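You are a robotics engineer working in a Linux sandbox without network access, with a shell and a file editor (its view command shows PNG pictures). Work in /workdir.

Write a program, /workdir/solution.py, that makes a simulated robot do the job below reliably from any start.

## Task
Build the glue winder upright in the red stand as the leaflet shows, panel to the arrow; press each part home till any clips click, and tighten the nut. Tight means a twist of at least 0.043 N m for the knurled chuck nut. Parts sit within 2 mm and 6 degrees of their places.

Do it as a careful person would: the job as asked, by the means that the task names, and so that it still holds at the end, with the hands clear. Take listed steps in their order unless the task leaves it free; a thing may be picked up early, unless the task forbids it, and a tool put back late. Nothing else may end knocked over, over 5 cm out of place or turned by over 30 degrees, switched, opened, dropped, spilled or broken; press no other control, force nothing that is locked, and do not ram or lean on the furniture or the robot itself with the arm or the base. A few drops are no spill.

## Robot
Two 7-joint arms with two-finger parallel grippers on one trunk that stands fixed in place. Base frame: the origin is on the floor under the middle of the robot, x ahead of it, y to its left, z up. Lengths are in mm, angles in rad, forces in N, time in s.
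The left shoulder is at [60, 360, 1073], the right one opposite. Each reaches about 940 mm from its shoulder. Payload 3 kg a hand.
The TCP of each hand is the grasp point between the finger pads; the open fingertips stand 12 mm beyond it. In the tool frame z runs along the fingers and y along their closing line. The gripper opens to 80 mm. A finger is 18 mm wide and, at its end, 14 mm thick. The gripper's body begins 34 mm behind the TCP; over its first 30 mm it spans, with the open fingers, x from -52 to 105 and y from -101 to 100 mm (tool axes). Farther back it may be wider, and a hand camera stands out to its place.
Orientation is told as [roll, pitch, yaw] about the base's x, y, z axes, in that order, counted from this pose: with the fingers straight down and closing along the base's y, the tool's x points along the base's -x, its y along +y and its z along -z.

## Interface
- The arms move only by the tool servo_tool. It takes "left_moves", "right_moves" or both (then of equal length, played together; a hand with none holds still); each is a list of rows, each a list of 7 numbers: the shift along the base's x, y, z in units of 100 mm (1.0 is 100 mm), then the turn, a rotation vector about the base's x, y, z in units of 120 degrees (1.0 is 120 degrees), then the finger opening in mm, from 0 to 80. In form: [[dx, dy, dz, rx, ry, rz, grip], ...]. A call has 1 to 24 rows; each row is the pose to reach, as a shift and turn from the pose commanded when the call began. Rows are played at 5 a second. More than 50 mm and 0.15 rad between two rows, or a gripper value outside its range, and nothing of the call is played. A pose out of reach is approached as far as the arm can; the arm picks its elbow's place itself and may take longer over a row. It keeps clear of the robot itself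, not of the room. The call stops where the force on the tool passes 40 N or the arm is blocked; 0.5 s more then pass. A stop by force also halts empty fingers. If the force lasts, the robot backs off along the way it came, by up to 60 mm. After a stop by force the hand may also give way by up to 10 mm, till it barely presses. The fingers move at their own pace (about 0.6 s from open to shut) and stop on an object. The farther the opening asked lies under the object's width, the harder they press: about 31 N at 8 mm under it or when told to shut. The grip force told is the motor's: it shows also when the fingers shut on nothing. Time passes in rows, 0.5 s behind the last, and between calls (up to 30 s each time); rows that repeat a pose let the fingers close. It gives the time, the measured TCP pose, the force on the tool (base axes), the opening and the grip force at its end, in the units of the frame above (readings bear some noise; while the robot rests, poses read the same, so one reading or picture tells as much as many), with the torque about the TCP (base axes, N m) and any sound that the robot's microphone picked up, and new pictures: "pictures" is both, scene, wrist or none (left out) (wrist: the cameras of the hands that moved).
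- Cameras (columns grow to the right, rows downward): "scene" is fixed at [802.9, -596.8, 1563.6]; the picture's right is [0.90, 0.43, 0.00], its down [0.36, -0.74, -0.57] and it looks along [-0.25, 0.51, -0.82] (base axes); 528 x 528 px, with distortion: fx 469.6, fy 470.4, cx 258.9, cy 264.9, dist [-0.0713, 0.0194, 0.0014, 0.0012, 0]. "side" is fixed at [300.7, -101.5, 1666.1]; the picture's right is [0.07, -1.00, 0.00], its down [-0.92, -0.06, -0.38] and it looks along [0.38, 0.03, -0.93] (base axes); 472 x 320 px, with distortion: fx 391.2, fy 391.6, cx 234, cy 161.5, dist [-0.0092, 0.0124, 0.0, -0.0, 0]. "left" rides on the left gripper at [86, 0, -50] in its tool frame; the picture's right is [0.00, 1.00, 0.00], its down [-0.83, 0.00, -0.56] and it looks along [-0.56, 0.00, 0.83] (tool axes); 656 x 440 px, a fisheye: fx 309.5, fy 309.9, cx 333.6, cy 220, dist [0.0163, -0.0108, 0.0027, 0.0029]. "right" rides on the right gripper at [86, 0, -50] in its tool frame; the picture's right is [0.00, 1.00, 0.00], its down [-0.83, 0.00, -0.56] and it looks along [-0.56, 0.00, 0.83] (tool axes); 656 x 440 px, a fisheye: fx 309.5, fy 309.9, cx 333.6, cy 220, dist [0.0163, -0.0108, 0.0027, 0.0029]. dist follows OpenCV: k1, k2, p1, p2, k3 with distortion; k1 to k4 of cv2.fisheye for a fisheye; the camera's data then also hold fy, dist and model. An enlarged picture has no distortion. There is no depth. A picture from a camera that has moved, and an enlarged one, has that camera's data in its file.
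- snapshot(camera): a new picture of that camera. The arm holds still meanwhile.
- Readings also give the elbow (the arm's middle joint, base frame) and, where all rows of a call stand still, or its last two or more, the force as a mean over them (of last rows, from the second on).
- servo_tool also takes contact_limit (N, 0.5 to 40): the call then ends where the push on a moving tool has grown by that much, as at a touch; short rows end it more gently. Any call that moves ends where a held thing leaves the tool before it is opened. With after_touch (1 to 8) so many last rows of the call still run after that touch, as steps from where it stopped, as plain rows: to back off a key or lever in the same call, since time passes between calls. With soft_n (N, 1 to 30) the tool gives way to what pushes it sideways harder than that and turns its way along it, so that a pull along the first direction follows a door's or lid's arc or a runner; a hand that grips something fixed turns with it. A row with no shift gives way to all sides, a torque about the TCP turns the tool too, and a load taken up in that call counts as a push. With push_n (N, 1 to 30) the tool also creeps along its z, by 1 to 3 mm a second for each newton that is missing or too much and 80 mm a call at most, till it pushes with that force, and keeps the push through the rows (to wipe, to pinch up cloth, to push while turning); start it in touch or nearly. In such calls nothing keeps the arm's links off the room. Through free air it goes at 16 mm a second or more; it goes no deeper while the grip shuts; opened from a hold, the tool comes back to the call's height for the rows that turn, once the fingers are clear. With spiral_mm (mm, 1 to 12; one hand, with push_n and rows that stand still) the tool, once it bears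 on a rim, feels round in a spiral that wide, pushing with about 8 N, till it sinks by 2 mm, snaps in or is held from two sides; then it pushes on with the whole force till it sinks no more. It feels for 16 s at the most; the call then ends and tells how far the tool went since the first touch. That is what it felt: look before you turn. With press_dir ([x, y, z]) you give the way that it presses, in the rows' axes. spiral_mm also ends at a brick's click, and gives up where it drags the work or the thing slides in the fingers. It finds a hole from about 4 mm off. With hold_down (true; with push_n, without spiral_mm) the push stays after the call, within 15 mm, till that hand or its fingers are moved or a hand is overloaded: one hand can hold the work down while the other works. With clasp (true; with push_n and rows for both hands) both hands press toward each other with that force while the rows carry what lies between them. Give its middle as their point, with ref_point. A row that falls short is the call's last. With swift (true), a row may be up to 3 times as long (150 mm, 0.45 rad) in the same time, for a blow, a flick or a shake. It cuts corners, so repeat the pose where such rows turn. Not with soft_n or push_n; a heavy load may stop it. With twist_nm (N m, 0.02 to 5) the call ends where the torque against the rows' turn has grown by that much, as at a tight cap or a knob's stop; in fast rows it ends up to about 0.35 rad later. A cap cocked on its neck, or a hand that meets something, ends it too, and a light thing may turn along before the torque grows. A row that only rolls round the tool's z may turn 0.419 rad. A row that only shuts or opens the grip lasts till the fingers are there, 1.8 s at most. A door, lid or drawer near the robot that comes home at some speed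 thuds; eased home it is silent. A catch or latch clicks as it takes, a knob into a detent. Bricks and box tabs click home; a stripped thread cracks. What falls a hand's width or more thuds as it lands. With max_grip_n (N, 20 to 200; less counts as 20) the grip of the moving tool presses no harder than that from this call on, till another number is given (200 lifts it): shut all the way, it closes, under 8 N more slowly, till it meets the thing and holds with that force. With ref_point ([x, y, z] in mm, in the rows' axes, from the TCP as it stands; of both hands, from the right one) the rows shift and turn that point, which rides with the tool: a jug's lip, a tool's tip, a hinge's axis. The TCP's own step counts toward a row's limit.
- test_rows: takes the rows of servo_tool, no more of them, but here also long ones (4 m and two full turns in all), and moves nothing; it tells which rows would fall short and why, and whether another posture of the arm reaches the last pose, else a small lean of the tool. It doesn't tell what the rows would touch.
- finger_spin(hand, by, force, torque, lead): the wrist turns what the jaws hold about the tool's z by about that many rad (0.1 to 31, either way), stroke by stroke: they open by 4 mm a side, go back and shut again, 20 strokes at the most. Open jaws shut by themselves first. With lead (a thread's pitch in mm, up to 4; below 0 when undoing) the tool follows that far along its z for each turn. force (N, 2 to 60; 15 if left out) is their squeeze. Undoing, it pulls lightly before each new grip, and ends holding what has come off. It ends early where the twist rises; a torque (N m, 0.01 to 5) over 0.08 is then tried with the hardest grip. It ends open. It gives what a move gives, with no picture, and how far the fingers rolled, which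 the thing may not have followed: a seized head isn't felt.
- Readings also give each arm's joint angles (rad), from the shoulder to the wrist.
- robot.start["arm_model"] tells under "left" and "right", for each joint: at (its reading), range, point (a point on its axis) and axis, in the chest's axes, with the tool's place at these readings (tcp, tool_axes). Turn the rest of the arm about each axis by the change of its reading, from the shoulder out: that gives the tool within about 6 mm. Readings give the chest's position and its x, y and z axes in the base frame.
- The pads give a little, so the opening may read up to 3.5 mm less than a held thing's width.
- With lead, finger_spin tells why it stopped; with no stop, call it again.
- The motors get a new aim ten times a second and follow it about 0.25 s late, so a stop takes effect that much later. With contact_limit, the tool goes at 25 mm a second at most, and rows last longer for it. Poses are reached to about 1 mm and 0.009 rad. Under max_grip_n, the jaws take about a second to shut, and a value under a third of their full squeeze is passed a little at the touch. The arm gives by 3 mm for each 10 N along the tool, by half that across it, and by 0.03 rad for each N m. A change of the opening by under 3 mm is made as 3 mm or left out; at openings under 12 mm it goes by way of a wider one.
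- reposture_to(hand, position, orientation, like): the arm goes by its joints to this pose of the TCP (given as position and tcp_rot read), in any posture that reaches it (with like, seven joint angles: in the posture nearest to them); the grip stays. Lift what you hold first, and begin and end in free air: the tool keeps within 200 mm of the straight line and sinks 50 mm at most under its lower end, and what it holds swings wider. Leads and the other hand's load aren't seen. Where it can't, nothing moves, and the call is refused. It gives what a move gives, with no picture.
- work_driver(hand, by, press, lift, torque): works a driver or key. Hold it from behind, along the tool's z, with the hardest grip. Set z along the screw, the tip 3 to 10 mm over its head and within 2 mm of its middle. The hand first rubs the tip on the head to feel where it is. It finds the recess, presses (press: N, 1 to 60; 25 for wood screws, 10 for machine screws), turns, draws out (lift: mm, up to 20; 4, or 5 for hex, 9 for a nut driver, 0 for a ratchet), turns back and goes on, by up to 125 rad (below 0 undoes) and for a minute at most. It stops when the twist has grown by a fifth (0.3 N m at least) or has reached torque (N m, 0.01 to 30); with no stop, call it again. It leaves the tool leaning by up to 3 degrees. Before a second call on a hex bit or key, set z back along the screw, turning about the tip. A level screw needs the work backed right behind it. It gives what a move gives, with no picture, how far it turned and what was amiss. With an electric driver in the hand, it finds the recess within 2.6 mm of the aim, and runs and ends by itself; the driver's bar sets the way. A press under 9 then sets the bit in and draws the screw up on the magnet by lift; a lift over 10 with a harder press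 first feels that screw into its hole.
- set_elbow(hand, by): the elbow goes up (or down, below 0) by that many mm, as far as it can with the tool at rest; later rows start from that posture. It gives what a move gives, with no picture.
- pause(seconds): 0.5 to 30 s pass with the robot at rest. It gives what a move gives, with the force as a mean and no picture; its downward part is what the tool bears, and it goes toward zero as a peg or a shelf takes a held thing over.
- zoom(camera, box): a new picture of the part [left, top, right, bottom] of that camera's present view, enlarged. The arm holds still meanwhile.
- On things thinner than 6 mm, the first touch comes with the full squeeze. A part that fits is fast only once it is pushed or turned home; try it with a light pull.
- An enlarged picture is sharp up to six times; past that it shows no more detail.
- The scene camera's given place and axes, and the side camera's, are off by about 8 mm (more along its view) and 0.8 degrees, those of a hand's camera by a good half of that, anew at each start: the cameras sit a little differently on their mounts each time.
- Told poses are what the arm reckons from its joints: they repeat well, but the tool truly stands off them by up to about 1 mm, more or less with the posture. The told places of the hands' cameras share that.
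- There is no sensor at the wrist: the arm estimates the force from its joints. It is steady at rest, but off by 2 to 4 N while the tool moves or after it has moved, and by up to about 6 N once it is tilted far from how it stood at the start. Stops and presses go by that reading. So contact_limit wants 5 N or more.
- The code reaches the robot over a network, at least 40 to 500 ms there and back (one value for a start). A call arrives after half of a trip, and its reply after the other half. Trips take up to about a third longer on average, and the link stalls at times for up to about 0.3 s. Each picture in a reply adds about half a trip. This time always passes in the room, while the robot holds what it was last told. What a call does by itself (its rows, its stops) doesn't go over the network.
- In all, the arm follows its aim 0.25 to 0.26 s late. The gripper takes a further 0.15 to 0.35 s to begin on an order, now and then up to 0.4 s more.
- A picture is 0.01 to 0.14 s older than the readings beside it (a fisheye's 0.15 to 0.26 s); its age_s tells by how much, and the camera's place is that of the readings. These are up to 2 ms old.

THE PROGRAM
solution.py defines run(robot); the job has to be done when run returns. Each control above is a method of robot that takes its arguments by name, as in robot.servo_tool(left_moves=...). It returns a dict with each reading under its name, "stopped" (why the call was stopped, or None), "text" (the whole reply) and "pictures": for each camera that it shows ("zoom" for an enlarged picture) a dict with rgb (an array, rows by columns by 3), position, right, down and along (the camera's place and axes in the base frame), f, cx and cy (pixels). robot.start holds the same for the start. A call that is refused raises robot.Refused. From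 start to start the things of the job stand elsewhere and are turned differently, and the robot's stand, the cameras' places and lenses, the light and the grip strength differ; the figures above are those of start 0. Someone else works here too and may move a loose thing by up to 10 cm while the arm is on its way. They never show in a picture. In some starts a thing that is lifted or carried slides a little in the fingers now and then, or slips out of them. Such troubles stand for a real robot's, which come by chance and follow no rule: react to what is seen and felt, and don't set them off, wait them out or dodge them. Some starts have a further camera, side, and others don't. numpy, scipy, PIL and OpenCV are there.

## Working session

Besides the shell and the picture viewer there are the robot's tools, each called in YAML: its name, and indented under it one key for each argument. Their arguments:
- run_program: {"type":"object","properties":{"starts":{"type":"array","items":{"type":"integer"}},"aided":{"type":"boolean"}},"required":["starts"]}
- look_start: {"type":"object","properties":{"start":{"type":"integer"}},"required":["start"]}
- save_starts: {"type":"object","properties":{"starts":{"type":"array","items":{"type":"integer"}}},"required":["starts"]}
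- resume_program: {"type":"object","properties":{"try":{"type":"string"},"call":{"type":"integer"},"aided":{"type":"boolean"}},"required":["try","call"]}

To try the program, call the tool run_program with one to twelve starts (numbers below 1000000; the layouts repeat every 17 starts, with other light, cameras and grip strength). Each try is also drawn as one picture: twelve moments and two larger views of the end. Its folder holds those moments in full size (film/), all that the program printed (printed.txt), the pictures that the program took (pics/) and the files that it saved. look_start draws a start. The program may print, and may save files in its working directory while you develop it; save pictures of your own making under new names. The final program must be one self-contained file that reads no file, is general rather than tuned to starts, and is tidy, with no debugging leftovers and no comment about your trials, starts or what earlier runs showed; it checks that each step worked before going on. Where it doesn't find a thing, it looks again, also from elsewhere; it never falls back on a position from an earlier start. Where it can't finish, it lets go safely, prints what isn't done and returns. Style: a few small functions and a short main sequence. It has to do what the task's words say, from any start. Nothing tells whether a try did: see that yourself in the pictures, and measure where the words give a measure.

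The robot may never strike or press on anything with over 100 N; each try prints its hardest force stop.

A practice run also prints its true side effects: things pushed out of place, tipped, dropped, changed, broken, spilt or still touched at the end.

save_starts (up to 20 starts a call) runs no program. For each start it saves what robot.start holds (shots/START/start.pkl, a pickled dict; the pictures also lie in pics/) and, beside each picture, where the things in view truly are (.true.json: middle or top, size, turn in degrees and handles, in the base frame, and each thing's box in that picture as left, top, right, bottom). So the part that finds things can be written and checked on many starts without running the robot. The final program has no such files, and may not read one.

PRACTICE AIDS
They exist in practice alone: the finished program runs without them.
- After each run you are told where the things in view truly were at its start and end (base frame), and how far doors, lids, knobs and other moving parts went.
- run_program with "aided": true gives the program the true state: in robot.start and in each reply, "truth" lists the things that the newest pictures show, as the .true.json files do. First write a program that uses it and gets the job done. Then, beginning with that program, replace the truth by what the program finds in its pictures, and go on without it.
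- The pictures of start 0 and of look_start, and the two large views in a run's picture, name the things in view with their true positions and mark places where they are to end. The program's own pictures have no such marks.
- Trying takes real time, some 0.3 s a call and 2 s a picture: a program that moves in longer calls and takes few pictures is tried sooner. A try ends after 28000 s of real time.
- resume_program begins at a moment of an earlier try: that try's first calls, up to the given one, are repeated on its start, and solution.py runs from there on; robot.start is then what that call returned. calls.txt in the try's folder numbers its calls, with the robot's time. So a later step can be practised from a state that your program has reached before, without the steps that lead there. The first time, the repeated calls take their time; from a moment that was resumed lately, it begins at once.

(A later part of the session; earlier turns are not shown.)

```bash
cd /workdir; cat src/f_room.py src/i_plan.py
```

```text
# ---------------------------------------------------------------- moving about

TABLE_HEIGHT = 740.0  # a first guess, till the stand is found


def finger_boxes(narrowest, widest):
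    """Boxes round the fingers between two openings, in the tool's axes."""
    boxes = np.array([[(-8.7, 0, -5), (8.7, 14.2, 10.3)], [(-6, 0, 10), (6, 14.2, 12.4)], [(-10.5, 8, -36), (10.5, 27, -5)]])
    boxes += np.array([[0, narrowest / 2, 0], [0, widest / 2, 0]])
    return np.r_[boxes, np.sort(boxes * (1, -1, 1), axis=1)]


def hand_boxes(opening, load=None):
    """Boxes round the fingers, the hand and what it holds, in the tool's axes."""
    held = [] if load is None else [[(each.min(axis=0), each.max(axis=0)) for each in np.array_split(
        load.dots[np.argsort(load.shape.skin[:, 2])], 4)]]
    return np.concatenate([finger_boxes(0, opening), HAND, *held])


def gap(boxes, tool, points):
    """The least gap between boxes on the tool and these points, up to 25 mm."""
    local, (low, high) = tool[:3, :3].T @ points.T - (tool[:3, 3] @ tool[:3, :3])[:, None], boxes.transpose(1, 2, 0)[..., None]
    local = local[:, None, np.all((local > low.min(axis=1) - 25) & (local < high.max(axis=1) + 25), axis=0)]
    return np.maximum(low - local, local - high).max(axis=0).min(initial=25)


def lowest(boxes, tool):
    return tool[2, 3] + np.minimum(boxes[:, 0] * tool[2, :3], boxes[:, 1] * tool[2, :3]).sum(axis=1).min()


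class Room:
    """The two arms and what is known of their surroundings."""

    def __init__(self, robot):
        self.arms, self.refusal = [Arm(robot, side) for side in ("left", "right")], robot.Refused
        self.things, self.built, self.table = {}, ["stand"], TABLE_HEIGHT
        self.misses, self.tried = {}, []  # where parts were sought in vain, and where the hands have gripped in this step

    def other(self, arm):
        return self.arms[arm is self.arms[0]]

    def nearest_arm(self, point):
        return min(self.arms, key=lambda arm: np.linalg.norm(arm.chain.points[0] - point))

    def loose(self):
        return [name for name in self.things if name in PARTS and name not in self.built]

    def lose(self, name):
        """Notes that a part isn't where it was thought to be."""
        self.misses.setdefault(name, []).append(self.things.pop(name).middle)

    def screens(self):
        return [thing for name, thing in self.things.items() if name not in (*POSTS, "bolts")]

    def dots(self, without=()):
        return np.concatenate([np.zeros((0, 3))] + [t.dots for name, t in self.things.items() if name not in without])

    def floor(self, points, margin=0.0):
        """The height of the table or the board under each point, the boards taken wider by the margin."""
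        boards = [np.abs(apply(inverse(self.things[name].pose), points)[..., :2]) < BOARD.high[:2] + margin for name in POSTS]
        return self.table + BOARD.high[2] * np.any(np.all(boards, axis=-1), axis=0)

    def on_table(self, point):
        x, y, _ = apply(inverse(self.things["stand"].pose), point)
        return -315 < x < 400 and -240 < y < 220

    def has_place_for(self, part, at):
        """Whether a part may be there: on the table, not in another thing and not where it was twice sought in vain."""
        thing = Thing(part.shape, at)
        others, (along, behind, _) = cKDTree(self.dots(without=POSTS)), apply(inverse(self.things["leaflet"].pose), thing.middle)
        return (self.on_table(thing.middle) and (behind < 0 or abs(along) > LEAFLET.high[0]) and -12 < thing.dots[:, 2].min() - self.table < 25
                and np.mean(others.query(thing.dots)[0] < 2) < 0.15
                and sum(np.linalg.norm(thing.middle - miss) < 6 for miss in self.misses.get(part.name, ())) < 2)

    def links_leeway(self, arm, joints, dots):
        """How much more room than needed the arm's links have from the table and the things."""
        middles, radii = arm.chain.balls(joints)
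        low = middles[:, 2] - radii < dots[:, 2].max(initial=self.table) + 15
        gaps = np.linalg.norm(middles[low, None] - dots[::3], axis=2) - radii[low, None]
        return min(np.min(middles[:, 2] - radii) - self.table - 15, gaps.min(initial=100) - 10)

    def arms_leeway(self, arm, joints):
        """How much more room than needed each piece of the arm has from each of the other one. None may pass over it."""
        other = self.other(arm)
        (mine, my_radii), (theirs, their_radii) = arm.chain.balls(joints, True), other.chain.balls(other.joints, True)
        apart = mine[:, None] - theirs
        return np.minimum(np.linalg.norm(apart, axis=2) - my_radii[:, None] - their_radii - 20,
                          np.linalg.norm(apart[..., :2], axis=2) - 80).ravel()

    def follow(self, arm, joints, poses, dots):
        """The joint angles at the end of these poses, or None if the arm can't go through them."""
        def leeway():
            return np.r_[self.links_leeway(arm, joints, dots), self.arms_leeway(arm, joints)]

        wanted = np.minimum(leeway() - 3, -6)
        for tool in poses:
            joints = arm.chain.solve(tool, joints)
            if joints is None or np.any(leeway() < wanted):
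                return None
        return joints

    def route(self, arm, start, joints, goal, opening):
        """The lowest clear way to the goal and the joint angles there, or None."""
        def room_at(tool):
            return min(gap(boxes, tool, dots), lowest(boxes, tool) - self.table - 4)

        boxes, dots, climb = hand_boxes(opening, arm.load), self.dots(), (goal - start)[2, 3]
        at_ends = min(room_at(start), room_at(goal)) - 0.5
        roll = (swing_and_roll(goal)[3] - swing_and_roll(start)[3] + 180) % 360 - 180
        ways = [(0, 0), (25, 25), *[np.maximum((climb, -climb), 0) + more for more in (0, 30, 70, 120, 180)],
                *itertools.product((0, 50, 110), repeat=2)]
        for whole_turns, wanted in ((0, min(at_ends, 12)), (0, min(at_ends, 12) - 3), (-int(np.sign(roll)), min(at_ends, 12))):
            clear = (path(start, goal, rises, whole_turns) for rises in ways
                     if all(room_at(tool) >= wanted for tool in path(start, goal, rises, whole_turns, speed=12)))
            for poses in itertools.islice(clear, 3):
                end = self.follow(arm, joints, poses, dots)
                if end is not None:
                    return poses, end
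        return None

    def try_move(self, arm, goal, grip=None, rest=7):
        """Moves the arm to the goal if there is a clear way, and tells whether there was one."""
        if distance(arm.aim, goal) < 3 and angle(arm.aim, goal) < 1 and grip in (None, arm.grip):
            return True
        for _ in range(3):
            way = self.route(arm, arm.aim, arm.joints, goal, max(arm.width, arm.grip if grip is None else grip))
            if not way or not arm.play(way[0], grip, rest):
                return bool(way)
            if arm.reply["stopped"]:
                raise Trouble(f"the {arm.side} arm was {arm.reply['stopped']}")
        return False

    def refold_for(self, arm, goal):
        """Lifts the hand high and there folds the arm as the goal needs it. Tells whether that could be done."""
        postures = (arm.chain.reach(goal, spare) for spare in (SPARE_AT_EASE, SPARE_AT_LEAST))
        ways = (self.route(arm, goal, joints, arm.high_up(goal), arm.width) for joints in postures if joints is not None)
        way = next(filter(None, ways), None)
        if not way:
            return False
        if not self.try_move(arm, arm.high_up(arm.aim), rest=0):
            self.park(self.other(arm), refold=False)
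            if self.arms_leeway(arm, arm.joints).min() < 30:
                return False
            arm.go(path(arm.aim, arm.high_up(arm.aim), (60, 0), speed=20))
        note('  refold',arm.side,arm.joints,way[1])
        arm.refold(arm.high_up(goal), way[1])
        return True

    def move(self, arm, goal, grip=None, rest=7):
        """Moves the arm to the goal, if need be with the other arm out of the way and in another posture."""
        if self.try_move(arm, goal, grip, rest):
            return
        self.park(self.other(arm))
        if not (self.try_move(arm, goal, grip, rest) or self.refold_for(arm, goal) and self.try_move(arm, goal, grip, rest)):
            raise Trouble(f"the {arm.side} arm finds no clear way")

    def park(self, arm, refold=True):
        if not self.try_move(arm, arm.home, rest=0) and refold:
            self.refold_for(arm, arm.home)

    def hands(self):
        return [thing for arm in self.arms for thing in (*arm.fingers(), Thing(PALM, arm.tool))]

    def look(self, arm, point, radius, screens=()):
        return View(arm.zoom(point, radius), arm.tool, arm.mount, [*self.hands(), *screens])

    def go_to_see(self, arm, point, stations):
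        """Brings the arm's camera to the first (azimuth, elevation, distance) from the point that it can reach."""
        boxes, dots = hand_boxes(80), self.dots()
        for azimuth, elevation, away in stations:
            tool = pose(point) @ turn(Z, azimuth) @ turn(Y, -max(35 - elevation, 0)) @ DOWNWARD
            tool[:3, 3] += apply(turn(Z, azimuth) @ turn(Y, elevation), -away * X) - tool[:3, :3] @ arm.mount[:3, 3]
            if gap(boxes, tool, dots) > 20 and lowest(boxes, tool) > self.table + 30:
                joints = arm.chain.reach(tool)
                if joints is not None and self.arms_leeway(arm, joints).min() > 0 and self.try_move(arm, tool, 80):
                    return True
        return False


# ---------------------------------------------------------------- choosing grasps

TILTS = sorted({*range(-165, 181, 15), -50, -40, 40, 50})
SQUARE, ASKEW = ((0, 0),), (*[(lean, 0) for lean in (-8, 8, -16, 16)], *[(0, skew) for skew in (-15, 15, -30, 30)])
EFFORTS = list(itertools.product((SQUARE, ASKEW), (SPARE_AT_EASE, SPARE_AT_LEAST)))
ALL_BUT_LYING = turn(X, 105), turn(Y, 105)  # as far as a hand can turn a part that stands upside down; it tips the rest
HAND_CORNERS = np.array([corner for box in HAND for corner in itertools.product(*box.T)])


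def nearest_rest(at):
    return max((UPRIGHT, UPSIDE_DOWN, ON_FRONT, ON_BACK, ON_SIDE, inverse(ON_SIDE)), key=lambda rest: rest[2, :3] @ at[2, :3])


def at_rest(room, part, at):
    """The pose into which the part tips when it is let go just over the floor."""
    up, middle = at[:3, :3] @ nearest_rest(at)[2, :3], apply(at, part.shape.middle)
    at = about(middle, turn(unit(np.cross(up, Z)), np.degrees(np.arccos(min(up[2], 1))))) @ at
    return shift(z=room.floor(middle) - apply(at, part.shape.skin)[:, 2].min()) @ at


def centred(shape, load):
    """The pose in the tool, shifted to the middle between the fingers."""
    return shift(y=-apply(load, shape.middle)[1]) @ load


class Grasp:
    """A way to hold a part, given by the tool's pose on it and the height from which on the pads bear.

    Where room is short the hand leans to one side or is skewed about the vertical; the part follows as the fingers close."""

    def __init__(self, part, tool, width, tips, cost, lean=0, skew=0):
        self.part, self.pose, self.width, self.cost, self.lean, self.skew = part, tool, width, cost, lean, skew
        self.opening = max(width + 7 + abs(skew) * min(part.shape.radius, 30) / 30, 14)
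        self.stretch, self.boxes = np.arange(max(tips, 0), part.top, 0.1)[:, None] * Z, finger_boxes(width, self.opening)
        self.tips = np.array(list(itertools.product((-8.8, 8.8), np.unique(self.boxes[[0, 3], :, 1]), (-5, 12.4))))

    def firm(self, load):
        """Whether the pads cover enough of the part's axis when it has this pose in the tool."""
        x, _, z = np.abs(apply(load, self.stretch) - 4 * Z).T
        return np.sum((x < 7.5) & (z < 8.6) & (0.78 * x + z < 13)) >= min(0.6 * len(x), 40)

    def on(self, room, at, spare):
        """The tool's pose on the part at a pose, that far over the floor, and the part's pose in the tool then; or None."""
        tool = at @ self.pose
        if abs(tool[2, 1]) > 0.35 or tool[2, 2] > -0.4:
            return None
        leaning = about(apply(tool, 7.5 * Z), turn(Z, self.skew) @ turn(unit(np.cross(tool[:3, 1], Z)), self.lean))
        tips = apply(leaning @ tool, self.tips)
        tool = shift(z=max(0.0, spare - np.min(tips[:, 2] - room.floor(tips, 1.5)))) @ leaning @ tool
        load = centred(self.part.shape, inverse(tool) @ leaning @ at)
        return (tool, load) if self.firm(load) else None


def grasps_of(part, leans):
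    """Grasps across the part, turned about its axis and tilted about the closing line; a round one also from end to end."""
    for side, tilt, tips, (lean, skew) in itertools.product(part.sides or range(0, 360, 30), TILTS, part.tips, leans):
        tool = turn(Z, side) @ turn(Y, tilt) @ DOWNWARD @ shift(x=4 * np.sin(np.radians(tilt)), z=-7.5)
        cost = 0.6 * part.tips.index(tips) + 0.2 * (side in part.sides[2:]) + abs(skew) / 20
        yield Grasp(part, shift(z=tips - apply(tool, PAD)[:, 2].min()) @ tool, part.width(side, tips), tips, cost, lean, skew)
    for side, way, (lean, skew) in itertools.product(range(0, 360, 30), (90, -90), leans):
        if not part.sides and part.shape.high[2] < 40:
            tool = pose(part.shape.middle) @ turn(Z, side) @ turn(X, way) @ shift(z=-6)
            yield Grasp(part, tool, part.shape.high[2], 0, 0.8 + abs(skew) / 20, lean, skew)


@dataclass(eq=False)
class Move:
    """One grasp that takes a part to a goal, with what it costs and the loose parts that are in its way."""
    arm: Arm
    grasp: Grasp
    tool: np.ndarray
    load: np.ndarray
    cost: float
    blockers: list
    goal: np.ndarray = None
    last: bool = False  # whether the goal is in the build


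class Planner:
    """Finds ways to move one part among the other things."""

    def __init__(self, room, part, looks=()):
        self.room, self.part, self.at, self.looks = room, part, room.things[part.name].pose, looks
        self.grasps, self.patience = {}, 30000
        self.loose = {name: room.things[name].dots for name in room.loose() if name not in (part.name, "rod")}
        build, foot = room.dots(without={*room.things} - {*room.built} | {part.name}), room.things["stand"].pose[:3, 3]
        self.build = np.r_[build, foot + np.arange(0, build[:, 2].max() - foot[2], 2)[:, None] * Z]  # with its upright axis
        self.fixed = room.dots(without=[part.name, *self.loose, *room.built])
        self.fixtures = np.r_[self.fixed, room.things["stand"].dots]
        self.everything, self.holds, self.reached, self.spare = room.dots(without=[part.name]), {}, {}, SPARE_AT_EASE

    def judge(self, grasp, tool):
        """What it costs to have the hand there, and the loose parts in its way; None if it can't be there."""
        self.patience -= 1
        corners = apply(tool, HAND_CORNERS)
        headroom = np.min(corners[:, 2] - self.room.floor(corners, 15))
        if (self.patience < 0 or headroom < 4 or gap(HAND, tool, self.fixed) < 6 or gap(HAND, tool, self.build) < 5
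                or gap(grasp.boxes, tool, self.build) < 0.1 or gap(grasp.boxes, tool, self.fixed) < 0.4):
            return None
        gaps = {name: min(gap(grasp.boxes, tool, dots), gap(HAND, tool, dots) - 2)
                for name, dots in self.loose.items() if np.abs(dots[0] - tool[:3, 3]).max() < 220}
        blockers = [name for name in gaps if gaps[name] < 2]
        tight = min([10, headroom, *[each for each in gaps.values() if each >= 2]])
        return 1.5 * np.arccos(np.clip(-tool[2, 2], -1, 1)) + 3 / tight + 6 * len(blockers), blockers

    def reaches(self, arm, tool, lift=shift(z=50)):
        """Whether the arm gets there, and so lifted too."""
        key = arm.side, lift.tobytes(), self.spare.sum(), tool.round(1).tobytes()
        if key not in self.reached:
            joints = arm.chain.reach(tool, self.spare)
            self.reached[key] = (joints is not None and self.room.links_leeway(arm, joints, self.everything) > 0
                                 and arm.chain.solve(lift @ tool, joints, SPARE_AT_LEAST / 2) is not None)
        return self.reached[key]

    def holds_at(self, at, leans):
        """The ways to take hold of the part at a pose, the cheapest first.

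        The move for which the last look was taken counts as cheaper, and after two looks its arm keeps the task.
        A hold that has come to nothing counts as dearer, and isn't tried a third time."""
        key, dots = (at.tobytes(), leans), apply(at, self.part.shape.dots)
        if leans not in self.grasps:
            self.grasps[leans] = list(grasps_of(self.part, leans))
        if key not in self.holds:
            spare = 0.7 + min(0.0, np.min(dots[:, 2] - self.room.floor(dots, -2))) if at is self.at else 1.1
            holds, arms = [], [self.looks[-1].arm] if at is self.at and len(self.looks) > 1 else self.room.arms
            for grasp in self.grasps[leans]:
                tool, load = grasp.on(self.room, at, spare) or (None, None)
                verdict = tool is not None and gap(HAND, tool, dots) > 4 and self.judge(grasp, tool)
                if verdict and grasp.skew and cKDTree(apply(tool @ load, self.part.shape.dots)).query(
                        self.everything, distance_upper_bound=2)[0].min() < 2:
                    continue
                tries = verdict and sum(distance(tool, each) < 8 and angle(tool, each) < 14 for each in self.room.tried)
                if verdict and tries < 2:
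                    cost = grasp.cost + verdict[0] + 5 * abs(tool[2, 1]) + 3 * tries + 3 / np.clip(gap(grasp.boxes, tool, self.fixtures), 0.5, 10)
                    for arm in arms:
                        begun = any(look.arm is arm and angle(look.tool, tool) < 20 for look in self.looks[-1:])
                        holds.append(Move(arm, grasp, tool, load, cost + arm.effort(tool) - 0.7 * begun, verdict[1]))
            self.holds[key] = sorted(holds, key=lambda hold: hold.cost)
        return self.holds[key]

    def moves(self, at, goals, leans, lift):
        """For each hold of the part at a pose, the best way to one of the goals."""
        for hold in self.holds_at(at, leans):
            options = []
            for goal in goals:
                tool = goal @ inverse(hold.load)
                tips = apply(tool, hold.grasp.tips)
                verdict = (tool[2, 2] < (0.1 if hold.grasp.width < 7 else -0.4) and np.all(tips[:, 2] > self.room.floor(tips) + 0.3)
                           and self.reaches(hold.arm, hold.tool) and self.judge(hold.grasp, tool))
                if verdict:
                    options.append(replace(hold, goal=goal, cost=hold.cost + verdict[0] + hold.arm.effort(tool),
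                                           blockers=hold.blockers + verdict[1]))
            yield from itertools.islice((move for move in sorted(options, key=lambda move: move.cost)
                                         if self.reaches(hold.arm, move.goal @ inverse(hold.load), lift)), 1)

    def best_move(self, at, goals, leans=SQUARE, lift=shift(z=30)):
        return min(itertools.islice(self.moves(at, goals, leans, lift), 6), key=lambda move: move.cost, default=None)

    def seats(self):
        """The poses in the build that are right for the part."""
        spins = (0,) if self.part.name == "housing" else (0, 180) if self.part.sides else range(0, 360, 30)
        seat = self.room.things[self.part.base].pose @ shift(z=self.part.seat + self.part.slides)
        return [seat @ turn(Z, spin) for spin in spins]

    def free_spots(self, away_from=()):
        """A few level places on the mat and the boards with much room round them, near the robot and off these points."""
        grid = apply(self.room.things["stand"].pose, list(itertools.product(range(-230, 231, 10), range(-170, 101, 10), [0])))
        crowd = np.r_[self.everything[self.everything[:, 2] < self.room.table + 100], np.reshape(away_from, (-1, 3))]
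        space, size = cKDTree(crowd[:, :2]).query(grid[:, :2])[0], np.linalg.norm(self.part.shape.high[:2]) + 3
        near = np.min([np.linalg.norm(grid - arm.chain.points[0], axis=1) for arm in self.room.arms], axis=0)
        good = (space > self.part.shape.radius + 8) & (self.room.floor(grid, size) == self.room.floor(grid, -size))
        spots = []
        for spot in grid[good][np.argsort((np.abs(near - 620) / 6 - np.minimum(space, 80))[good])]:
            if len(spots) < 5 and all(np.linalg.norm(spot - other) > 60 for other in spots):
                spots.append(np.r_[spot[:2], self.room.floor(spot)])
        return spots

    def stopovers(self, rests, away_from=()):
        """Poses at free spots in which the part lies flat, in lists by rest and spot."""
        for rest, spot in itertools.product(rests, self.free_spots(away_from)):
            things = [resting(self.part.shape, rest, yaw, spot) for yaw in range(0, 360, 30)]
            yield [thing.pose for thing in things
                   if np.all(self.room.floor(thing.dots, 3) == spot[2]) and np.all(self.room.floor(thing.dots, -3) == spot[2])]

    def toward_seat(self, at, stops, leans=SQUARE):
        """The first move of a way into the build on which the part is put down so many times, or None."""
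        if not stops:
            seats, top = self.seats(), self.room.things[list(self.part.gates)[0]]
            return self.best_move(at, seats, leans, top.pose @ shift(z=top.shape.high[2] + 20) @ inverse(seats[0]))
        lying = ALL_BUT_LYING if at[2, 2] < -0.7 else () if at[2, 2] > 0.7 else (nearest_rest(at),)
        for goals in self.stopovers((UPRIGHT, *lying)):
            moves = [move for move in (self.best_move(at, [goal], leans) for goal in goals) if move]
            for move in sorted(moves, key=lambda move: move.cost):
                if self.toward_seat(at_rest(self.room, self.part, move.goal), stops - 1):
                    return move
        return None

    def next_move(self):
        """The next move toward the seat, by the way with the fewest stops; None if there is no way."""
        for stops, leans, self.spare in [(stops, leans, spare) for counts in ((0, 1), (2,)) for leans, spare in EFFORTS
                                         for stops in counts]:
            move = self.toward_seat(self.at, stops, leans)
            if move:
                return replace(move, last=not stops)
        return None

    def move_aside(self, away_from):
        """A move that takes the part to a free spot off these points, upright if that can be."""
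        for leans, self.spare in EFFORTS:
            for goals in self.stopovers((UPRIGHT, nearest_rest(self.at)), away_from):
                move = self.best_move(self.at, goals, leans)
                if move:
                    return move
        raise Trouble(f"there is no way to put the {self.part.name} aside")
```

```bash
cd /workdir; cat src/j_hands.py src/k_build.py
```

```text
# ---------------------------------------------------------------- taking and putting down

def over(room, arm, tool, opening, margin):
    """The tool's pose, raised till the hand and its load are that far from everything."""
    boxes, dots = hand_boxes(opening, arm.load), room.dots()
    for _ in range(150):
        if min(gap(boxes, tool, dots), lowest(boxes, tool) - room.table - 5) >= margin:
            break
        tool = shift(z=2) @ tool
    return tool


def settled(part, at):
    """The pose with a small tilt taken out, and with its x level if the part is round and doesn't stand."""
    if not part.sides and abs(at[2, 2]) < 0.99:
        at = at @ turn(Z, np.degrees(np.arctan2(at[2, 0], -at[2, 1])))
    tilt = np.cross(at[:3, :3] @ nearest_rest(at)[2, :3], Z)
    return about(apply(at, part.shape.middle), nudge(np.r_[0, 0, 0, tilt])) @ at if np.linalg.norm(tilt) < 0.09 else at


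def side_steps(arm, hover, point):
    """Poses from which the camera sees the point otherwise than from the hover pose, the best first."""
    def cost(tool):
        rays = unit([apply(each, arm.mount[:3, 3]) - point for each in (hover, tool)])
        return max(28 - np.degrees(np.arccos(min(rays[0] @ rays[1], 1))), 0) + angle(tool, arm.tool) / 60

    swings = [(Z, degrees) for degrees in (50, -50, 30, -30)] + [(hover[:3, 1], degrees) for degrees in (25, -25)]
    return sorted([about(point, turn(*swing)) @ hover for swing in swings], key=cost) + [shift(z=50) @ hover]


def measure(room, move):
    """Fits the part's pose to two close views from over it, and tells whether it is there."""
    arm, part, opening = move.arm, move.grasp.part, move.grasp.opening
    thing = room.things[part.name]
    room.park(room.other(arm))
    hover = over(room, arm, move.tool, opening, 12)
    if not any(room.try_move(arm, over(room, arm, tool, opening, 12), opening) for tool in side_steps(arm, hover, thing.middle)):
        room.move(arm, shift(z=30) @ hover, opening)
    views = [room.look(arm, thing.middle, part.shape.radius + 12, room.screens())]
    room.move(arm, hover, opening)
    views.append(room.look(arm, thing.middle, part.shape.radius + 12, room.screens()))
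    right_way_round(views, thing, 4, (4, 4, 6))
    thing.pose = settled(part, thing.pose)
    thing.pose = shift(z=max(np.max(room.floor(thing.dots, -4) - thing.dots[:, 2]) - 1, 0)) @ thing.pose
    shares = fit([(view, thing) for view in views], {thing: slack(pose(thing.middle), 1, (0.01, 0.01, 2))},
                 (1.2,), (0.25, 0.2, 0.15, 0.1))
    return np.mean(np.nan_to_num(shares) * [view.colour_share(thing) for view in views]) > 0.2


def rise(room, arm, margin=15):
    """Goes straight up till the hand and its load are clear."""
    arm.go(path(arm.aim, over(room, arm, arm.aim, arm.width, margin), speed=8))


def grip(room, move):
    """Takes hold of the part."""
    arm, grasp, name = move.arm, move.grasp, move.grasp.part.name
    hover = over(room, arm, move.tool, grasp.opening, 10)
    room.tried.append(move.tool)
    room.move(arm, hover, grasp.opening, rest=0)
    if not arm.home_in(move.tool):
        raise Trouble(f"something is in the way of the {arm.side} hand")
    load = inverse(arm.tool) @ move.tool @ move.load
    arm.set_grip(0, rest=2, max_grip_n=20 if grasp.part.top < 3 else 200)
    note('  width',arm.width,'of %.1f'%grasp.width,arm.reply[arm.side+'_finger_force'])
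    if not arm.has_hold(grasp):
        raise Trouble(f"the fingers didn't get the {name}")
    thing = room.things.pop(name)
    arm.load = Thing(thing.shape, centred(thing.shape, pose(load[:3, 3], move.load[:3, :3])))
    arm.grasp, arm.taken_from, arm.clicked = grasp, thing.pose, False


def let_go(room, arm):
    """Opens the fingers and draws them back. Gives the part that they held."""
    thing = room.things[arm.grasp.part.name] = arm.held()
    arm.load = None
    arm.set_grip(arm.grasp.opening, rest=2)
    rise(room, arm, 8)
    return thing


def put_down(room, arm, goal):
    tool = goal @ inverse(arm.load.pose)
    room.move(arm, over(room, arm, tool, arm.width, 12), rest=1)
    arm.home_in(tool)
    thing = let_go(room, arm)
    if abs(goal[2, 2] - ALL_BUT_LYING[0][2, 2]) < 0.01:
        thing.pose = at_rest(room, arm.grasp.part, thing.pose)


def take(room, part, plan=Planner.next_move, depth=0):
    """Takes the part by the move that the plan gives, once nothing is in the way and a close look bears it out."""
    looks = []
    for _ in range(9):
        if part.name not in room.things and not find(room, part):
            raise Trouble(f"the {part.name} is nowhere to be seen")
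        move = plan(Planner(room, part, looks))
        note(part.name,*((move.arm.side,label(move.grasp),'last' if move.last else 'stopover %s'%six(move.goal),move.blockers) if move else ('NO WAY',six(room.things[part.name].pose))))
        if not move:
            room.lose(part.name)
            raise Trouble(f"there is no way to bring the {part.name} to its place")
        if move.blockers and depth < 2:
            needed = np.r_[apply(move.tool, HAND_CORNERS), room.things[part.name].dots]
            persist(room, put_aside, PARTS[move.blockers[0]], needed, depth + 1, tries=2)
        elif move.blockers:
            break
        elif looks and looks[-1].arm is move.arm and (len(looks) > 1 or angle(looks[-1].tool, move.tool) < 40):
            grip(room, move)
            rise(room, move.arm)
            return move
        elif measure(room, move):
            looks.append(move)
        else:
            room.lose(part.name)
            looks = []
    raise Trouble(f"the {part.name} can't be taken")


def put_aside(room, part, away_from, depth=0):
    move = take(room, part, lambda planner: planner.move_aside(away_from), depth)
    put_down(room, move.arm, move.goal)


def clear_round_stand(room):
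    """Puts those parts aside which no hand would get at once the build has grown as far as their turn."""
    future, stand = copy.copy(room), room.things["stand"]
    future.things, future.built = dict(room.things), list(room.built)
    for part in PARTS.values():
        if part.name in room.things and np.linalg.norm(room.things[part.name].middle - stand.middle) < 130:
            future.things[part.name] = room.things[part.name]
            planner = Planner(future, part)
            planner.spare = SPARE_AT_LEAST
            if not any(planner.reaches(hold.arm, hold.tool) for hold in planner.holds_at(planner.at, SQUARE)):
                put_aside(room, part, apply(stand.pose, outline(0, 140)))
        future.things[part.name] = Thing(part.shape, future.things[part.base].pose @ shift(z=part.seat))
        future.built.append(part.name)


def fetch(room, part):
    """Takes the part in a way that lets it go into the build; turns it or hands it on by putting it down."""
    for _ in range(5):
        move = take(room, part)
        if move.last:
            return move
        put_down(room, move.arm, move.goal)
    raise Trouble(f"the {part.name} can't be brought into a fit position")


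# ---------------------------------------------------------------- building

WELL_SEEN = 0.26


def watch(room, arm, point):
    """Brings the other arm's camera to where it sees the point past this arm's hand and fingers."""
    def cost(off, azimuth, elevation, away):
        ray = point + np.arange(-away, 0, 8)[:, None] * apply(turn(Z, azimuth) @ turn(Y, elevation), X)
        return (abs(off - 45) / 15 + away / 150 + abs(elevation - 24) / 10 + abs((azimuth - facing + 180) % 360 - 180) / 60
                + max(15 - gap(HAND, arm.tool, ray), 0) / 3)

    other, closing = room.other(arm), heading(arm.tool[:3, 1])
    facing = heading(point - other.chain.points[0])
    options = [(off, azimuth, elevation, away)
               for off in (45, 35, 55, 25, 65) for azimuth in closing + np.array([off, -off, 180 + off, 180 - off])
               for elevation in (24, 32, 40) for away in (250, 320, 400, 480, 600)]
    stations = [option[1:] for option in sorted(options, key=lambda option: cost(*option))]
    if not room.go_to_see(other, point, stations):
        room.refold_for(other, other.home)
        if not room.go_to_see(other, point, stations):
            raise Trouble(f"the {other.side} arm finds no place from which to watch the build")


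def sight(room, arm, thing, point, radius=38, play=2.0, pivot=None):
    """Fits the thing and the build to a view of the point by each camera. Tells how well the thing shows."""
    built = [each for name, each in room.things.items() if name in room.built and each is not thing]
    views = [room.look(each, point, radius, [thing, *room.screens()]) for each in (arm, room.other(arm))]
    eye = views[0].eye
    cameras = {view.mount: slack(view.mount.pose, 1.5, spread) for view, spread in zip(views, (0.001, 0.05))}
    lock_on([(view, each) for view in views for each in built], cameras, 4)
    if pivot is None:
        leans = [turn(axis, degrees / max(thing.shape.radius, 15)) for degrees in (150, -150, 300, -300) for axis in (X, Y)]
        best_of(views, thing, leans, play, 3, 2.5 * play, enough=0.45)
    else:
        swing_on(views, thing, pivot)
    loose = {each: slack(pose(each.middle), 0.15, 0.3) for each in built[1:]}
    shares = fit([(view, each) for each in (thing, *built) for view in views],
                 {**loose, **cameras, thing: slack(pose(thing.middle), np.divide(play, 2), 1.5)}, widths=(0.25, 0.2, 0.15, 0.1, 0.1))
    shown = showing(thing, views, shares)
    for each in (thing, *built):
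        each.pose = pose(eye - views[0].eye) @ each.pose
    return shown


def sight_in_build(room, arm, part, thing):
    """As sight, for a part that is in the build. The rod sinks to the bottom by itself, but may lean any way."""
    if part.name == "rod":
        foot = apply(room.things["chuck body"].pose, (PARTS["collet"].seat + part.seat) * Z)
        thing.pose = pose(foot) @ turn(Z, heading(thing.pose[:3, 0]))
        return sight(room, arm, thing, foot + 36 * Z, 52, (1, 1, 0.05), pivot=foot + 9 * Z)
    return sight(room, arm, thing, apply(thing.pose, min(part.shape.middle[2], 20) * Z))


def check_load(room, arm):
    """Finds by both cameras how the part truly sits in the fingers."""
    held = arm.held()
    for play in (2, 4):
        shown = sight(room, arm, held, held.pose[:3, 3], play=play)
        if shown > WELL_SEEN:
            break
    if shown < WELL_SEEN / 2:
        raise Trouble(f"the {arm.grasp.part.name} doesn't show between the fingers")
    arm.load.pose = inverse(arm.tool) @ held.pose


def check_panel(room, arm):
    """Makes sure that the held housing has its ribs below and its panel on the side that is meant for the arrow."""
    held = arm.held()
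    right_way_round([room.look(room.other(arm), apply(held.pose, 30 * Z), 55, room.screens())], held, 2, 2)
    flip = inverse(arm.held().pose) @ held.pose
    note('  panel',six(flip))
    if angle(flip, np.eye(4)) > 90:
        arm.load.pose, arm.taken_from = arm.load.pose @ flip, arm.taken_from @ flip
        raise Trouble("the housing is the wrong way round")


def in_line(room, part, gate, height, now):
    """The pose in which the part is in line with the gate and that far over it, and is turned the least from now."""
    at = room.things[gate].pose @ shift(z=part.gates[gate] + height)
    spin = heading((inverse(at) @ now)[:3, 0])
    return at @ turn(Z, 180 * round(spin / 180) if part.sides else spin)


def tool_in_line(room, arm, gate, height):
    return in_line(room, arm.grasp.part, gate, height, arm.held().pose) @ inverse(arm.load.pose)


def height_over(room, arm, gate):
    """How high the held part's bottom is over the mouth of the gate."""
    return (inverse(room.things[gate].pose) @ arm.held().pose)[2, 3] - arm.grasp.part.gates[gate]


def steer(room, arm, gate, heights, aside=(0, 0), **options):
    """Takes the held part through these heights over the gate, in line with it. Tells whether nothing stopped it."""
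    aims = [shift(*aside, (arm.tool - arm.aim)[2, 3]) @ arm.aim_for(tool_in_line(room, arm, gate, each)) for each in heights]
    return not arm.play([*path(arm.aim, aims[0], speed=6), *aims[1:]], rest=1, **options)


def descend(room, arm, gate, height):
    """Lowers the held part, in line with the gate, to that height over it. Tells whether nothing stopped it."""
    now = height_over(room, arm, gate)
    return now < height + 1.5 or steer(room, arm, gate, np.linspace(now, height, int((now - height) / 4) + 2), contact_limit=12)


def enter(room, arm, gate):
    """Lowers the held part into the gate; where it lands on the rim, lifts it and tries again a little aside."""
    for tries in range(18):
        free = descend(room, arm, gate, 3)
        if tries % 3 == 0:
            check_load(room, arm)
        if free:
            steer(room, arm, gate, (3, 1.5, 0, -1.5, -3), apply(turn(Z, 137.5 * tries), 0.2 * np.sqrt(tries) * X)[:2])
        note('  peck',gate,six(inverse(room.things[gate].pose)@arm.held().pose),'h %.2f'%height_over(room, arm, gate),arm.force)
        if height_over(room, arm, gate) < -1.5:
            return
        arm.go([shift(z=3) @ arm.aim, shift(z=6) @ arm.aim], rest=1)
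    raise Trouble(f"the {arm.grasp.part.name} doesn't go into the {gate}")


def press(arm, force, depth):
    """Pushes straight down till clips click, the force is reached or the hand has sunk that far, and eases off.

    The arm bends outward under the load, so its aim is drawn back to keep the hand in place."""
    free, start, lag = arm.force, arm.tool[:3, 3], (arm.tool - arm.aim)[:3, 3]
    inward = unit((arm.chain.points[0] - start) * (1, 1, 0))
    for _ in range(25):
        push, gone = arm.force - free, arm.tool[:3, 3] - start
        if arm.clicked and push[2] > 12 or push[2] > force or -gone[2] > depth:
            break
        down = np.clip((force - push[2]) / 2.5, 1.2, 2.5)
        aside = (0.2 * down * inward + 0.15 * push) * (push[2] > 2.5) - 0.7 * gone
        if arm.play([shift(*aside[:2], -down) @ arm.aim], rest=1):
            return
        note('   press gone',arm.tool[:3,3]-start,'lag',(arm.tool-arm.aim)[:3,3],arm.force-free,arm.width,'%.1f'%angle(arm.tool,arm.aim))
    arm.play(path(arm.aim, pose(arm.tool[:3, 3] - lag, arm.aim[:3, :3]), speed=3))


def hold_over(room, move):
    """Brings the part over the build, and the other hand's camera to where it can watch."""
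    arm, part = move.arm, move.grasp.part
    goal = in_line(room, part, list(part.gates)[0], 8, move.goal)
    room.move(arm, over(room, arm, goal @ inverse(arm.load.pose), arm.width, 7))
    watch(room, arm, goal[:3, 3])
    check_load(room, arm)
    if part.name == "housing":
        check_panel(room, arm)


def push_in(room, arm):
    """Takes the held part through its gates and presses it home."""
    part = arm.grasp.part
    for gate in part.gates:
        if height_over(room, arm, gate) > 60:
            room.park(room.other(arm))
            descend(room, arm, gate, 6)
            watch(room, arm, arm.held().pose[:3, 3])
        enter(room, arm, gate)
    descend(room, arm, part.base, 4 - part.travel)
    note('   press from %.2f'%(height_over(room, arm, part.base)+part.travel))
    press(arm, part.press, height_over(room, arm, part.base) + part.travel + 5)
    let_go(room, arm)


def drop_in(room, arm):
    """Lets the held part slide into a pocket that is too narrow for the fingers, from just over its rim."""
    part = arm.grasp.part
    descend(room, arm, part.base, 3)
    check_load(room, arm)
    tool = tool_in_line(room, arm, part.base, 0)
    rim = room.things[part.base].pose[2, 3] + part.gates[part.base]
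    arm.home_in(shift(z=max(rim + 0.2 - lowest(arm.grasp.boxes, tool), 0)) @ tool, within=0.25)
    thing = let_go(room, arm)
    thing.pose = in_line(room, part, part.base, -part.travel, thing.pose)


def press_on_top(room, arm, part, force):
    """Presses on the part with the fingertips, or with one of them if it lies in a pocket. Gives the arm that did it."""
    corners, thing = part.shape.triangles.reshape(-1, 3), room.things[part.name]
    opening = 40 if part.drops else 7 if part.name in ON_THE_SHAFT else 0
    crown = corners[np.hypot(*corners[:, :2].T) > 3.6 * (part.name in ON_THE_SHAFT), 2].max() + FINGER.high[2]
    at = pose(apply(thing.pose, crown * Z), room.things["stand"].pose[:3, :3])
    tools = [at @ turn(Z, side) @ DOWNWARD @ shift(y=27 * part.drops) for side in ((0, 180) if part.drops else (90, 270))]
    options = [(each.effort(tool) + (each is not arm), each, tool) for each in room.arms for tool in tools
               if gap(HAND, tool, room.dots()) > 3 and each.chain.reach(tool) is not None]
    if not options:
        raise Trouble(f"no hand gets over the {part.name}")
    _, arm, tool = min(options, key=lambda option: option[0])
    room.move(arm, over(room, arm, tool, opening, 8), opening, rest=1)
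    arm.home_in(shift(z=2 + 2 * part.drops) @ tool)
    arm.clicked = False
    press(arm, force, 12)
    thing.pose[2, 3] += min((arm.tool - tool)[2, 3], 0)
    rise(room, arm, 8)
    return arm


def misfit(room, arm, part):
    """How far a part in the build is aside of its seat and over it, and how it leans. None if it doesn't show."""
    thing = room.things[part.name]
    was, shown = thing.pose, sight_in_build(room, arm, part, thing)
    if shown < WELL_SEEN:
        thing.pose = was
    at = inverse(room.things[part.base].pose @ shift(z=part.seat)) @ thing.pose
    note('SEATED',part.name,six(at),'%.2f'%shown,'CLICKED' if arm.clicked else '')
    return (np.hypot(*apply(at, 6 * Z)[:2]), at[2, 3], np.degrees(np.arccos(min(at[2, 2], 1)))) if shown > WELL_SEEN / 2 else None


def make_sure(room, arm, part):
    """Tells whether the part is home. If it stands too high, or its clips haven't clicked, it is pressed again."""
    clicked = False
    for presses in range(3):
        clicked |= arm.clicked and part.has_clips
        aside, high, lean = misfit(room, arm, part) or (np.inf, 0, 0)
        if aside < 2 and high < (1, 1.5, 2)[presses] and lean < part.lean and (clicked or not part.has_clips or presses):
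            return True
        if aside > 4 or high > 12 or presses == 2:
            break
        arm = press_on_top(room, arm, part, max(1.15 * part.press, 8))
        watch(room, arm, room.things[part.name].middle)
    return clicked


def add_to_build(room, part):
    """Notes the part as built. Its pose is turned to agree with the stand's as far as its shape allows."""
    thing = room.things[part.name]
    spin = heading((inverse(room.things["stand"].pose) @ thing.pose)[:3, 0])
    thing.pose = thing.pose @ turn(Z, -180 * round(spin / 180) if part.sides else -spin)
    room.built.append(part.name)
    room.tried.clear()
```

```bash
cd /workdir; cat src/l_nut.py src/x_main.py src/c_parts.py
```

```text
# ---------------------------------------------------------------- the nut and the rod

PITCH, THREAD = 0.75, 1080  # mm a turn, and degrees from the thread's start to its end
DRAWN_BACK = shift(z=-45)


def picture_upright(room, *names):
    """Takes these parts to stand straight up in their seats, wherever they leaned last."""
    for part in map(PARTS.get, names):
        room.things[part.name].pose = pose(apply(room.things[part.base].pose, part.seat * Z))


def holds_in_place(room, part):
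    """The ways to take hold of a part in the build that are within reach, the cheapest first."""
    planner = Planner(room, part)
    for planner.spare in (SPARE_AT_EASE, SPARE_AT_LEAST):
        holds = [*itertools.islice((hold for hold in planner.holds_at(planner.at, SQUARE) if all(
            planner.reaches(hold.arm, tool, shift(z=25)) for tool in (hold.tool, hold.tool @ DRAWN_BACK))), 12)]
        if holds:
            return holds
    raise Trouble(f"no hand gets at the {part.name}")


class Spanner:
    """A hand that turns the nut stroke by stroke, with a grip too light to strip the thread."""

    def __init__(self, room, hold, joints, turned=0.0):
        nut = room.things["nut"].pose
        self.arm, self.opening, self.point, self.tool = hold.arm, hold.grasp.opening + 1, nut[:3, 3], nut @ inverse(hold.load)
        self.now, self.turned, self.lag = 0.0, turned, np.zeros(3)
        back, ahead = (self.free_arc(room, joints, way) for way in (1, -1))
        self.length = min(back + ahead, 120)
        self.first = (back - ahead + self.length) / 2

    def free_arc(self, room, joints, way):
        """How many degrees the hand can go round the nut, one way."""
        dots = room.dots(without=room.built)
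        for degrees in range(0, 127, 7):
            there = about(self.point, turn(Z, way * (degrees + 7))) @ self.tool
            joints = self.arm.chain.solve(there, joints, 0.15)
            if joints is None or min(room.links_leeway(self.arm, joints, dots), room.arms_leeway(self.arm, joints).min(),
                                     gap(HAND, there, dots) - 10) < 0:
                break
        return degrees

    def at(self, degrees, push=0.0):
        """The aim for the hand at that angle round the nut, which it follows down the thread."""
        down = push + PITCH * min(self.turned, THREAD) / 360
        return pose(-self.lag - down * Z) @ about(self.point, turn(Z, degrees)) @ self.tool

    def swing(self, to, push=0.0):
        self.arm.go([self.at(each, push) for each in np.linspace(self.now, to, int(abs(to - self.now) / 7.6) + 2)[1:]], rest=1)
        self.now = to

    def stroke(self):
        """Turns the nut on from a new grip. Tells whether it is fast: then its corners slip past the pads and part them."""
        self.swing(self.first)
        self.lag = (self.arm.tool - self.arm.aim)[:3, 3]
        self.arm.go([self.at(self.first)], 0, rest=2, max_grip_n=20)
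        widths, steps = [self.arm.width], 1 if self.turned + self.length < THREAD - 60 else int(np.ceil(self.length / 15))
        for to in self.first - self.length * np.arange(1, steps + 1) / steps:
            self.turned += self.now - to
            self.swing(to, push=1)
            widths.append(self.arm.width)
            note('   turned %.0f'%self.turned,widths,(self.arm.tool-self.arm.aim)[:3,3]-self.lag,self.arm.force)
            slipped = np.ptp(widths[1:]) > 0.6
            if slipped:
                break
        self.arm.set_grip(self.opening)
        return slipped

    def run_down(self):
        """Goes on till the nut has proved fast in two grips running, and tells whether it has."""
        slips = 0
        while slips < 2 and self.turned < 1.6 * THREAD and self.length > 25:
            slips = slips + 1 if self.stroke() else 0
        return slips == 2


def tighten(room):
    """Comes at the nut from the side, past the rod, turns it till it is fast, and checks that it has gone all the way down."""
    part = PARTS["nut"]
    picture_upright(room, "collet", "rod", "nut")
    hold = max(holds_in_place(room, part), key=lambda hold: Spanner(room, hold, hold.arm.chain.reach(hold.tool)).length)
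    arm, opening = hold.arm, hold.grasp.opening + 1
    room.move(arm, over(room, arm, hold.tool @ DRAWN_BACK, opening, 8), opening)
    watch(room, arm, room.things["nut"].middle)
    high = (misfit(room, arm, part) or (0, 0, 0))[1]
    room.park(room.other(arm))
    picture_upright(room, "nut")
    arm.go(path(arm.aim, room.things["nut"].pose @ inverse(hold.load), speed=6), contact_limit=10)
    spanner = Spanner(room, hold, arm.joints, turned=np.clip(-high / PITCH * 360, 0, THREAD) * (high < -0.8))
    note('  spanner',arm.side,label(hold.grasp),spanner.first,spanner.length,spanner.turned)
    fast = spanner.run_down()
    spanner.swing(0)
    arm.go(path(arm.aim, arm.aim @ DRAWN_BACK, speed=8))
    room.things["nut"].pose[2, 3] -= PITCH * THREAD / 360
    watch(room, arm, room.things["nut"].middle)
    if not fast or (misfit(room, arm, part) or (0, 0, 0))[1] > -1.4:
        raise Trouble("the nut isn't tight")


def stand_rod(room):
    """The rod has play in the collet: takes it by its top, sets it upright and lets go, till it stays so."""
    part = PARTS["rod"]
    picture_upright(room, "collet", "rod")
    room.things["nut"].pose = pose(room.things["nut"].pose[:3, 3])
    hold = holds_in_place(room, part)[0]
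    arm = hold.arm
    room.move(arm, over(room, arm, hold.tool, hold.grasp.opening, 10), hold.grasp.opening)
    watch(room, arm, room.things["rod"].middle)
    for _ in range(5):
        rod = room.things["rod"]
        if sight_in_build(room, arm, part, rod) < WELL_SEEN:
            raise Trouble("the rod doesn't show")
        note('  rod stands',six(rod.pose))
        if rod.pose[2, 2] > np.cos(np.radians(2)):
            return
        grip(room, replace(hold, tool=rod.pose @ inverse(hold.load)))
        held = arm.held()
        if sight_in_build(room, arm, part, held) > WELL_SEEN:
            arm.load.pose = inverse(arm.tool) @ held.pose
        arm.home_in(tool_in_line(room, arm, part.base, height_over(room, arm, part.base)), within=0.3)
        let_go(room, arm)
    raise Trouble("the rod doesn't stay upright")


# ---------------------------------------------------------------- the job

def free_hands(room):
    """After a step that failed: puts back what a hand still holds, notes what it has lost, and draws the hands up."""
    for arm in room.arms:
        if arm.load:
            arm.play([arm.aim], 0, rest=2)
            part = arm.grasp.part
            if part.name in room.built:
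                let_go(room, arm)
            elif arm.width > arm.grasp.width / 3:
                rise(room, arm)
                put_down(room, arm, arm.taken_from)
            else:
                room.things[part.name], arm.load = arm.held(), None
                room.lose(part.name)
        arm.play([arm.aim], max(arm.grip, arm.width + 7), rest=1)
        rise(room, arm)


def persist(room, step, *arguments, tries=6):
    """Does a step; if it fails, frees the hands and tries it again."""
    for again in range(tries):
        try:
            if again:
                free_hands(room)
            return step(room, *arguments)
        except (Trouble, room.refusal) as trouble:
            note('TROUBLE',__import__('traceback').format_exc())
            reason = trouble
    raise Trouble(reason)


def is_in_seat(room, part):
    """Whether a part that was last known to be at the build has ended in its seat, after another press if need be."""
    was, seat = room.things.get(part.name), room.things[part.base].pose @ shift(z=part.seat)
    last = room.misses.get(part.name, [np.full(3, np.inf)])[-1] if was is None else was.middle
    if np.linalg.norm((last - seat[:3, 3])[:2]) > 25:
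        return False
    thing, arm = Thing(part.shape, seat), room.nearest_arm(seat[:3, 3])
    room.park(room.other(arm))
    view_from_above(room, arm, thing.middle, 50, away=220)
    watch(room, arm, thing.middle)
    if sight_in_build(room, arm, part, thing) < WELL_SEEN:
        return False
    room.things[part.name] = thing
    return make_sure(room, arm, part)


def build_in(room, part):
    """Brings the part to its seat in the build and presses it home."""
    if not is_in_seat(room, part):
        move = fetch(room, part)
        hold_over(room, move)
        (drop_in if part.drops else push_in)(room, move.arm)
        if not make_sure(room, move.arm, part):
            raise Trouble(f"the {part.name} isn't in its place")
    add_to_build(room, part)


def withdraw(room):
    free_hands(room)
    for arm in room.arms:
        room.park(arm)


def run(robot):
    room = Room(robot)
    steps = [("look the table over", survey), ("clear round the stand", clear_round_stand),
             *[(f"build the {part.name} in", build_in, part) for part in PARTS.values()],
             ("tighten the nut", tighten), ("set the rod upright", stand_rod)]
    try:
        while steps:
            persist(room, *steps[0][1:])
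            steps.pop(0)
        print("The glue winder is built and its nut is tight.")
    except Trouble as trouble:
        print(f"Stopped: {trouble}. Not done: {', '.join(step[0] for step in steps)}.")
    try:
        persist(room, withdraw)
    except Trouble as trouble:
        print(f"The hands aren't clear: {trouble}.")

UPRIGHT, UPSIDE_DOWN, ON_FRONT, ON_BACK, ON_SIDE = np.eye(4), turn(X, 180), turn(X, 90), turn(X, -90), turn(Y, 90)
FLIPS = [turn(axis, 180) for axis in (X, Y, Z)]
CLIPS = 27.0  # the hardest push on a part with clips; it slips in the fingers beyond that


@dataclass(eq=False)
class Part:
    """What the leaflet tells of a part. Heights on it count from its bottom, those in the build from the stand's foot."""
    name: str
    colour: str  # by which it is sought
    seat: float  # the height of its bottom over that of its last gate
    gates: dict  # the parts that guide it on its way down, each with the height on it where that begins
    tips: tuple  # the heights on it at which the fingertips may end, the best first
    top: float  # the height up to which the pads can hold it
    sides: tuple = ()  # the turns of a hand that closes along its y at which it fits the fingers; none if it is round
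    press: float = 4.0
    slides: float = 0.0  # how far it may be left to slide home, where the fingers can't follow it
    lean: float = 5.0  # how many degrees it may lean at its seat
    rests: tuple = (UPRIGHT,)  # how it is likely to lie
    mark: float = None  # the height up to which it catches the eye, if not all of it does

    @property
    def shape(self):
        return SHAPES[self.name]

    @property
    def base(self):
        return list(self.gates)[-1]

    @property
    def travel(self):
        """How far it goes down from the mouth of its last gate."""
        return self.gates[self.base] - self.seat

    @property
    def drops(self):
        """Whether it has to be let go before it is in its gate."""
        return self.slides > self.travel

    @property
    def has_clips(self):
        return self.press == CLIPS

    def width(self, side, tips):
        """How wide it is between the pads of a hand that is turned by side and reaches down to that height."""
        corners = self.shape.triangles.reshape(-1, 3)
        return 2 * np.max(corners[corners[:, 2] > tips] @ turn(Z, side)[:3, 1])

    def stances(self, rests):
        """These rests, each with the yaws in which to look for it."""
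        count = int(np.clip(self.shape.radius, 12, 30))
        return [(rest, 180 * i / count) for rest in rests
                for i in range(2 * count if abs(rest[2, 2]) < 0.5 else count if self.sides else 1)]

    def guises(self, tumbled):
        """How it may show, each a shape with its stances and how likely that is."""
        others = [rest for rest in (UPRIGHT, UPSIDE_DOWN, ON_FRONT, *((ON_BACK, ON_SIDE) if self.sides else ()))
                  if tumbled and not any(rest is likely for likely in self.rests)]
        return [(ROD_IN_HOLDER if self.name == "rod" else self.shape, self.stances(self.rests), 1.0),
                *[(self.shape, self.stances([rest]), 0.9) for rest in others]]


ACROSS_Y, EITHER_WAY = (0, 180), (0, 180, 90, 270)
PARTS = {part.name: part for part in [
    Part("tail piece", "black", 14.1, {"stand": 19.25}, (8.6, 0), 13.1, EITHER_WAY, 8),
    Part("contact board", "blue", 7.1, {"tail piece": 13.1}, (-0.3,), 2.3, ACROSS_Y, slides=7),
    Part("cell sleeve", "white", 9.5, {"tail piece": 13.1}, (12, 19, 5), 27.1, EITHER_WAY, CLIPS, rests=(ON_FRONT,)),
    Part("cell", "green", 0.8, {"cell sleeve": 27.1}, (28.5, 8), 32.3, rests=(UPRIGHT, ON_FRONT)),
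    Part("control board", "green", 34.55, {"cell sleeve": 41.8}, (-2.5, 0), 2.45, ACROSS_Y),
    Part("motor mount", "orange", 37.95, {"cell sleeve": 41.8}, (2, 9), 13.9, EITHER_WAY, CLIPS),
    Part("motor", "steel", 5.1, {"motor mount": 13.9}, (10.5, 15), 20.4, EITHER_WAY, 6),
    Part("gearbox", "gold", 15.5, {"motor": 22.85}, (3, 14), 18.3, EITHER_WAY, 6),
    Part("bearing", "blue", 18.4, {"gearbox": 43.4}, (0.8,), 5.2),
    Part("housing", "grey", 7.1, {"gearbox": 18.35, "motor mount": 13.9, "tail piece": 13.1}, (64, 40, 10), 90,
         EITHER_WAY, CLIPS, rests=(ON_FRONT, ON_BACK), mark=24),
    Part("nose piece", "black", 84.4, {"gearbox": 43.4, "housing": 90}, (6.6,), 10.4, EITHER_WAY, CLIPS),
    Part("chuck body", "gold", 35.6, {"gearbox": 43.4}, (0.8,), 10, press=CLIPS, rests=(ON_FRONT,)),
    Part("collet", "copper", 9.7, {"chuck body": 18.7}, (10.2, 5), 13.1, slides=5.5, lean=7),
    Part("rod", "steel", 0.4, {"collet": 13.15}, (66, 40), 94, press=5, lean=15),
    Part("nut", "blue", 13.3, {"rod": 78.5, "chuck body": 18.7}, (3, 9), 15.6),
]}
ON_THE_SHAFT = ("motor", "gearbox", "bearing", "nose piece")
```

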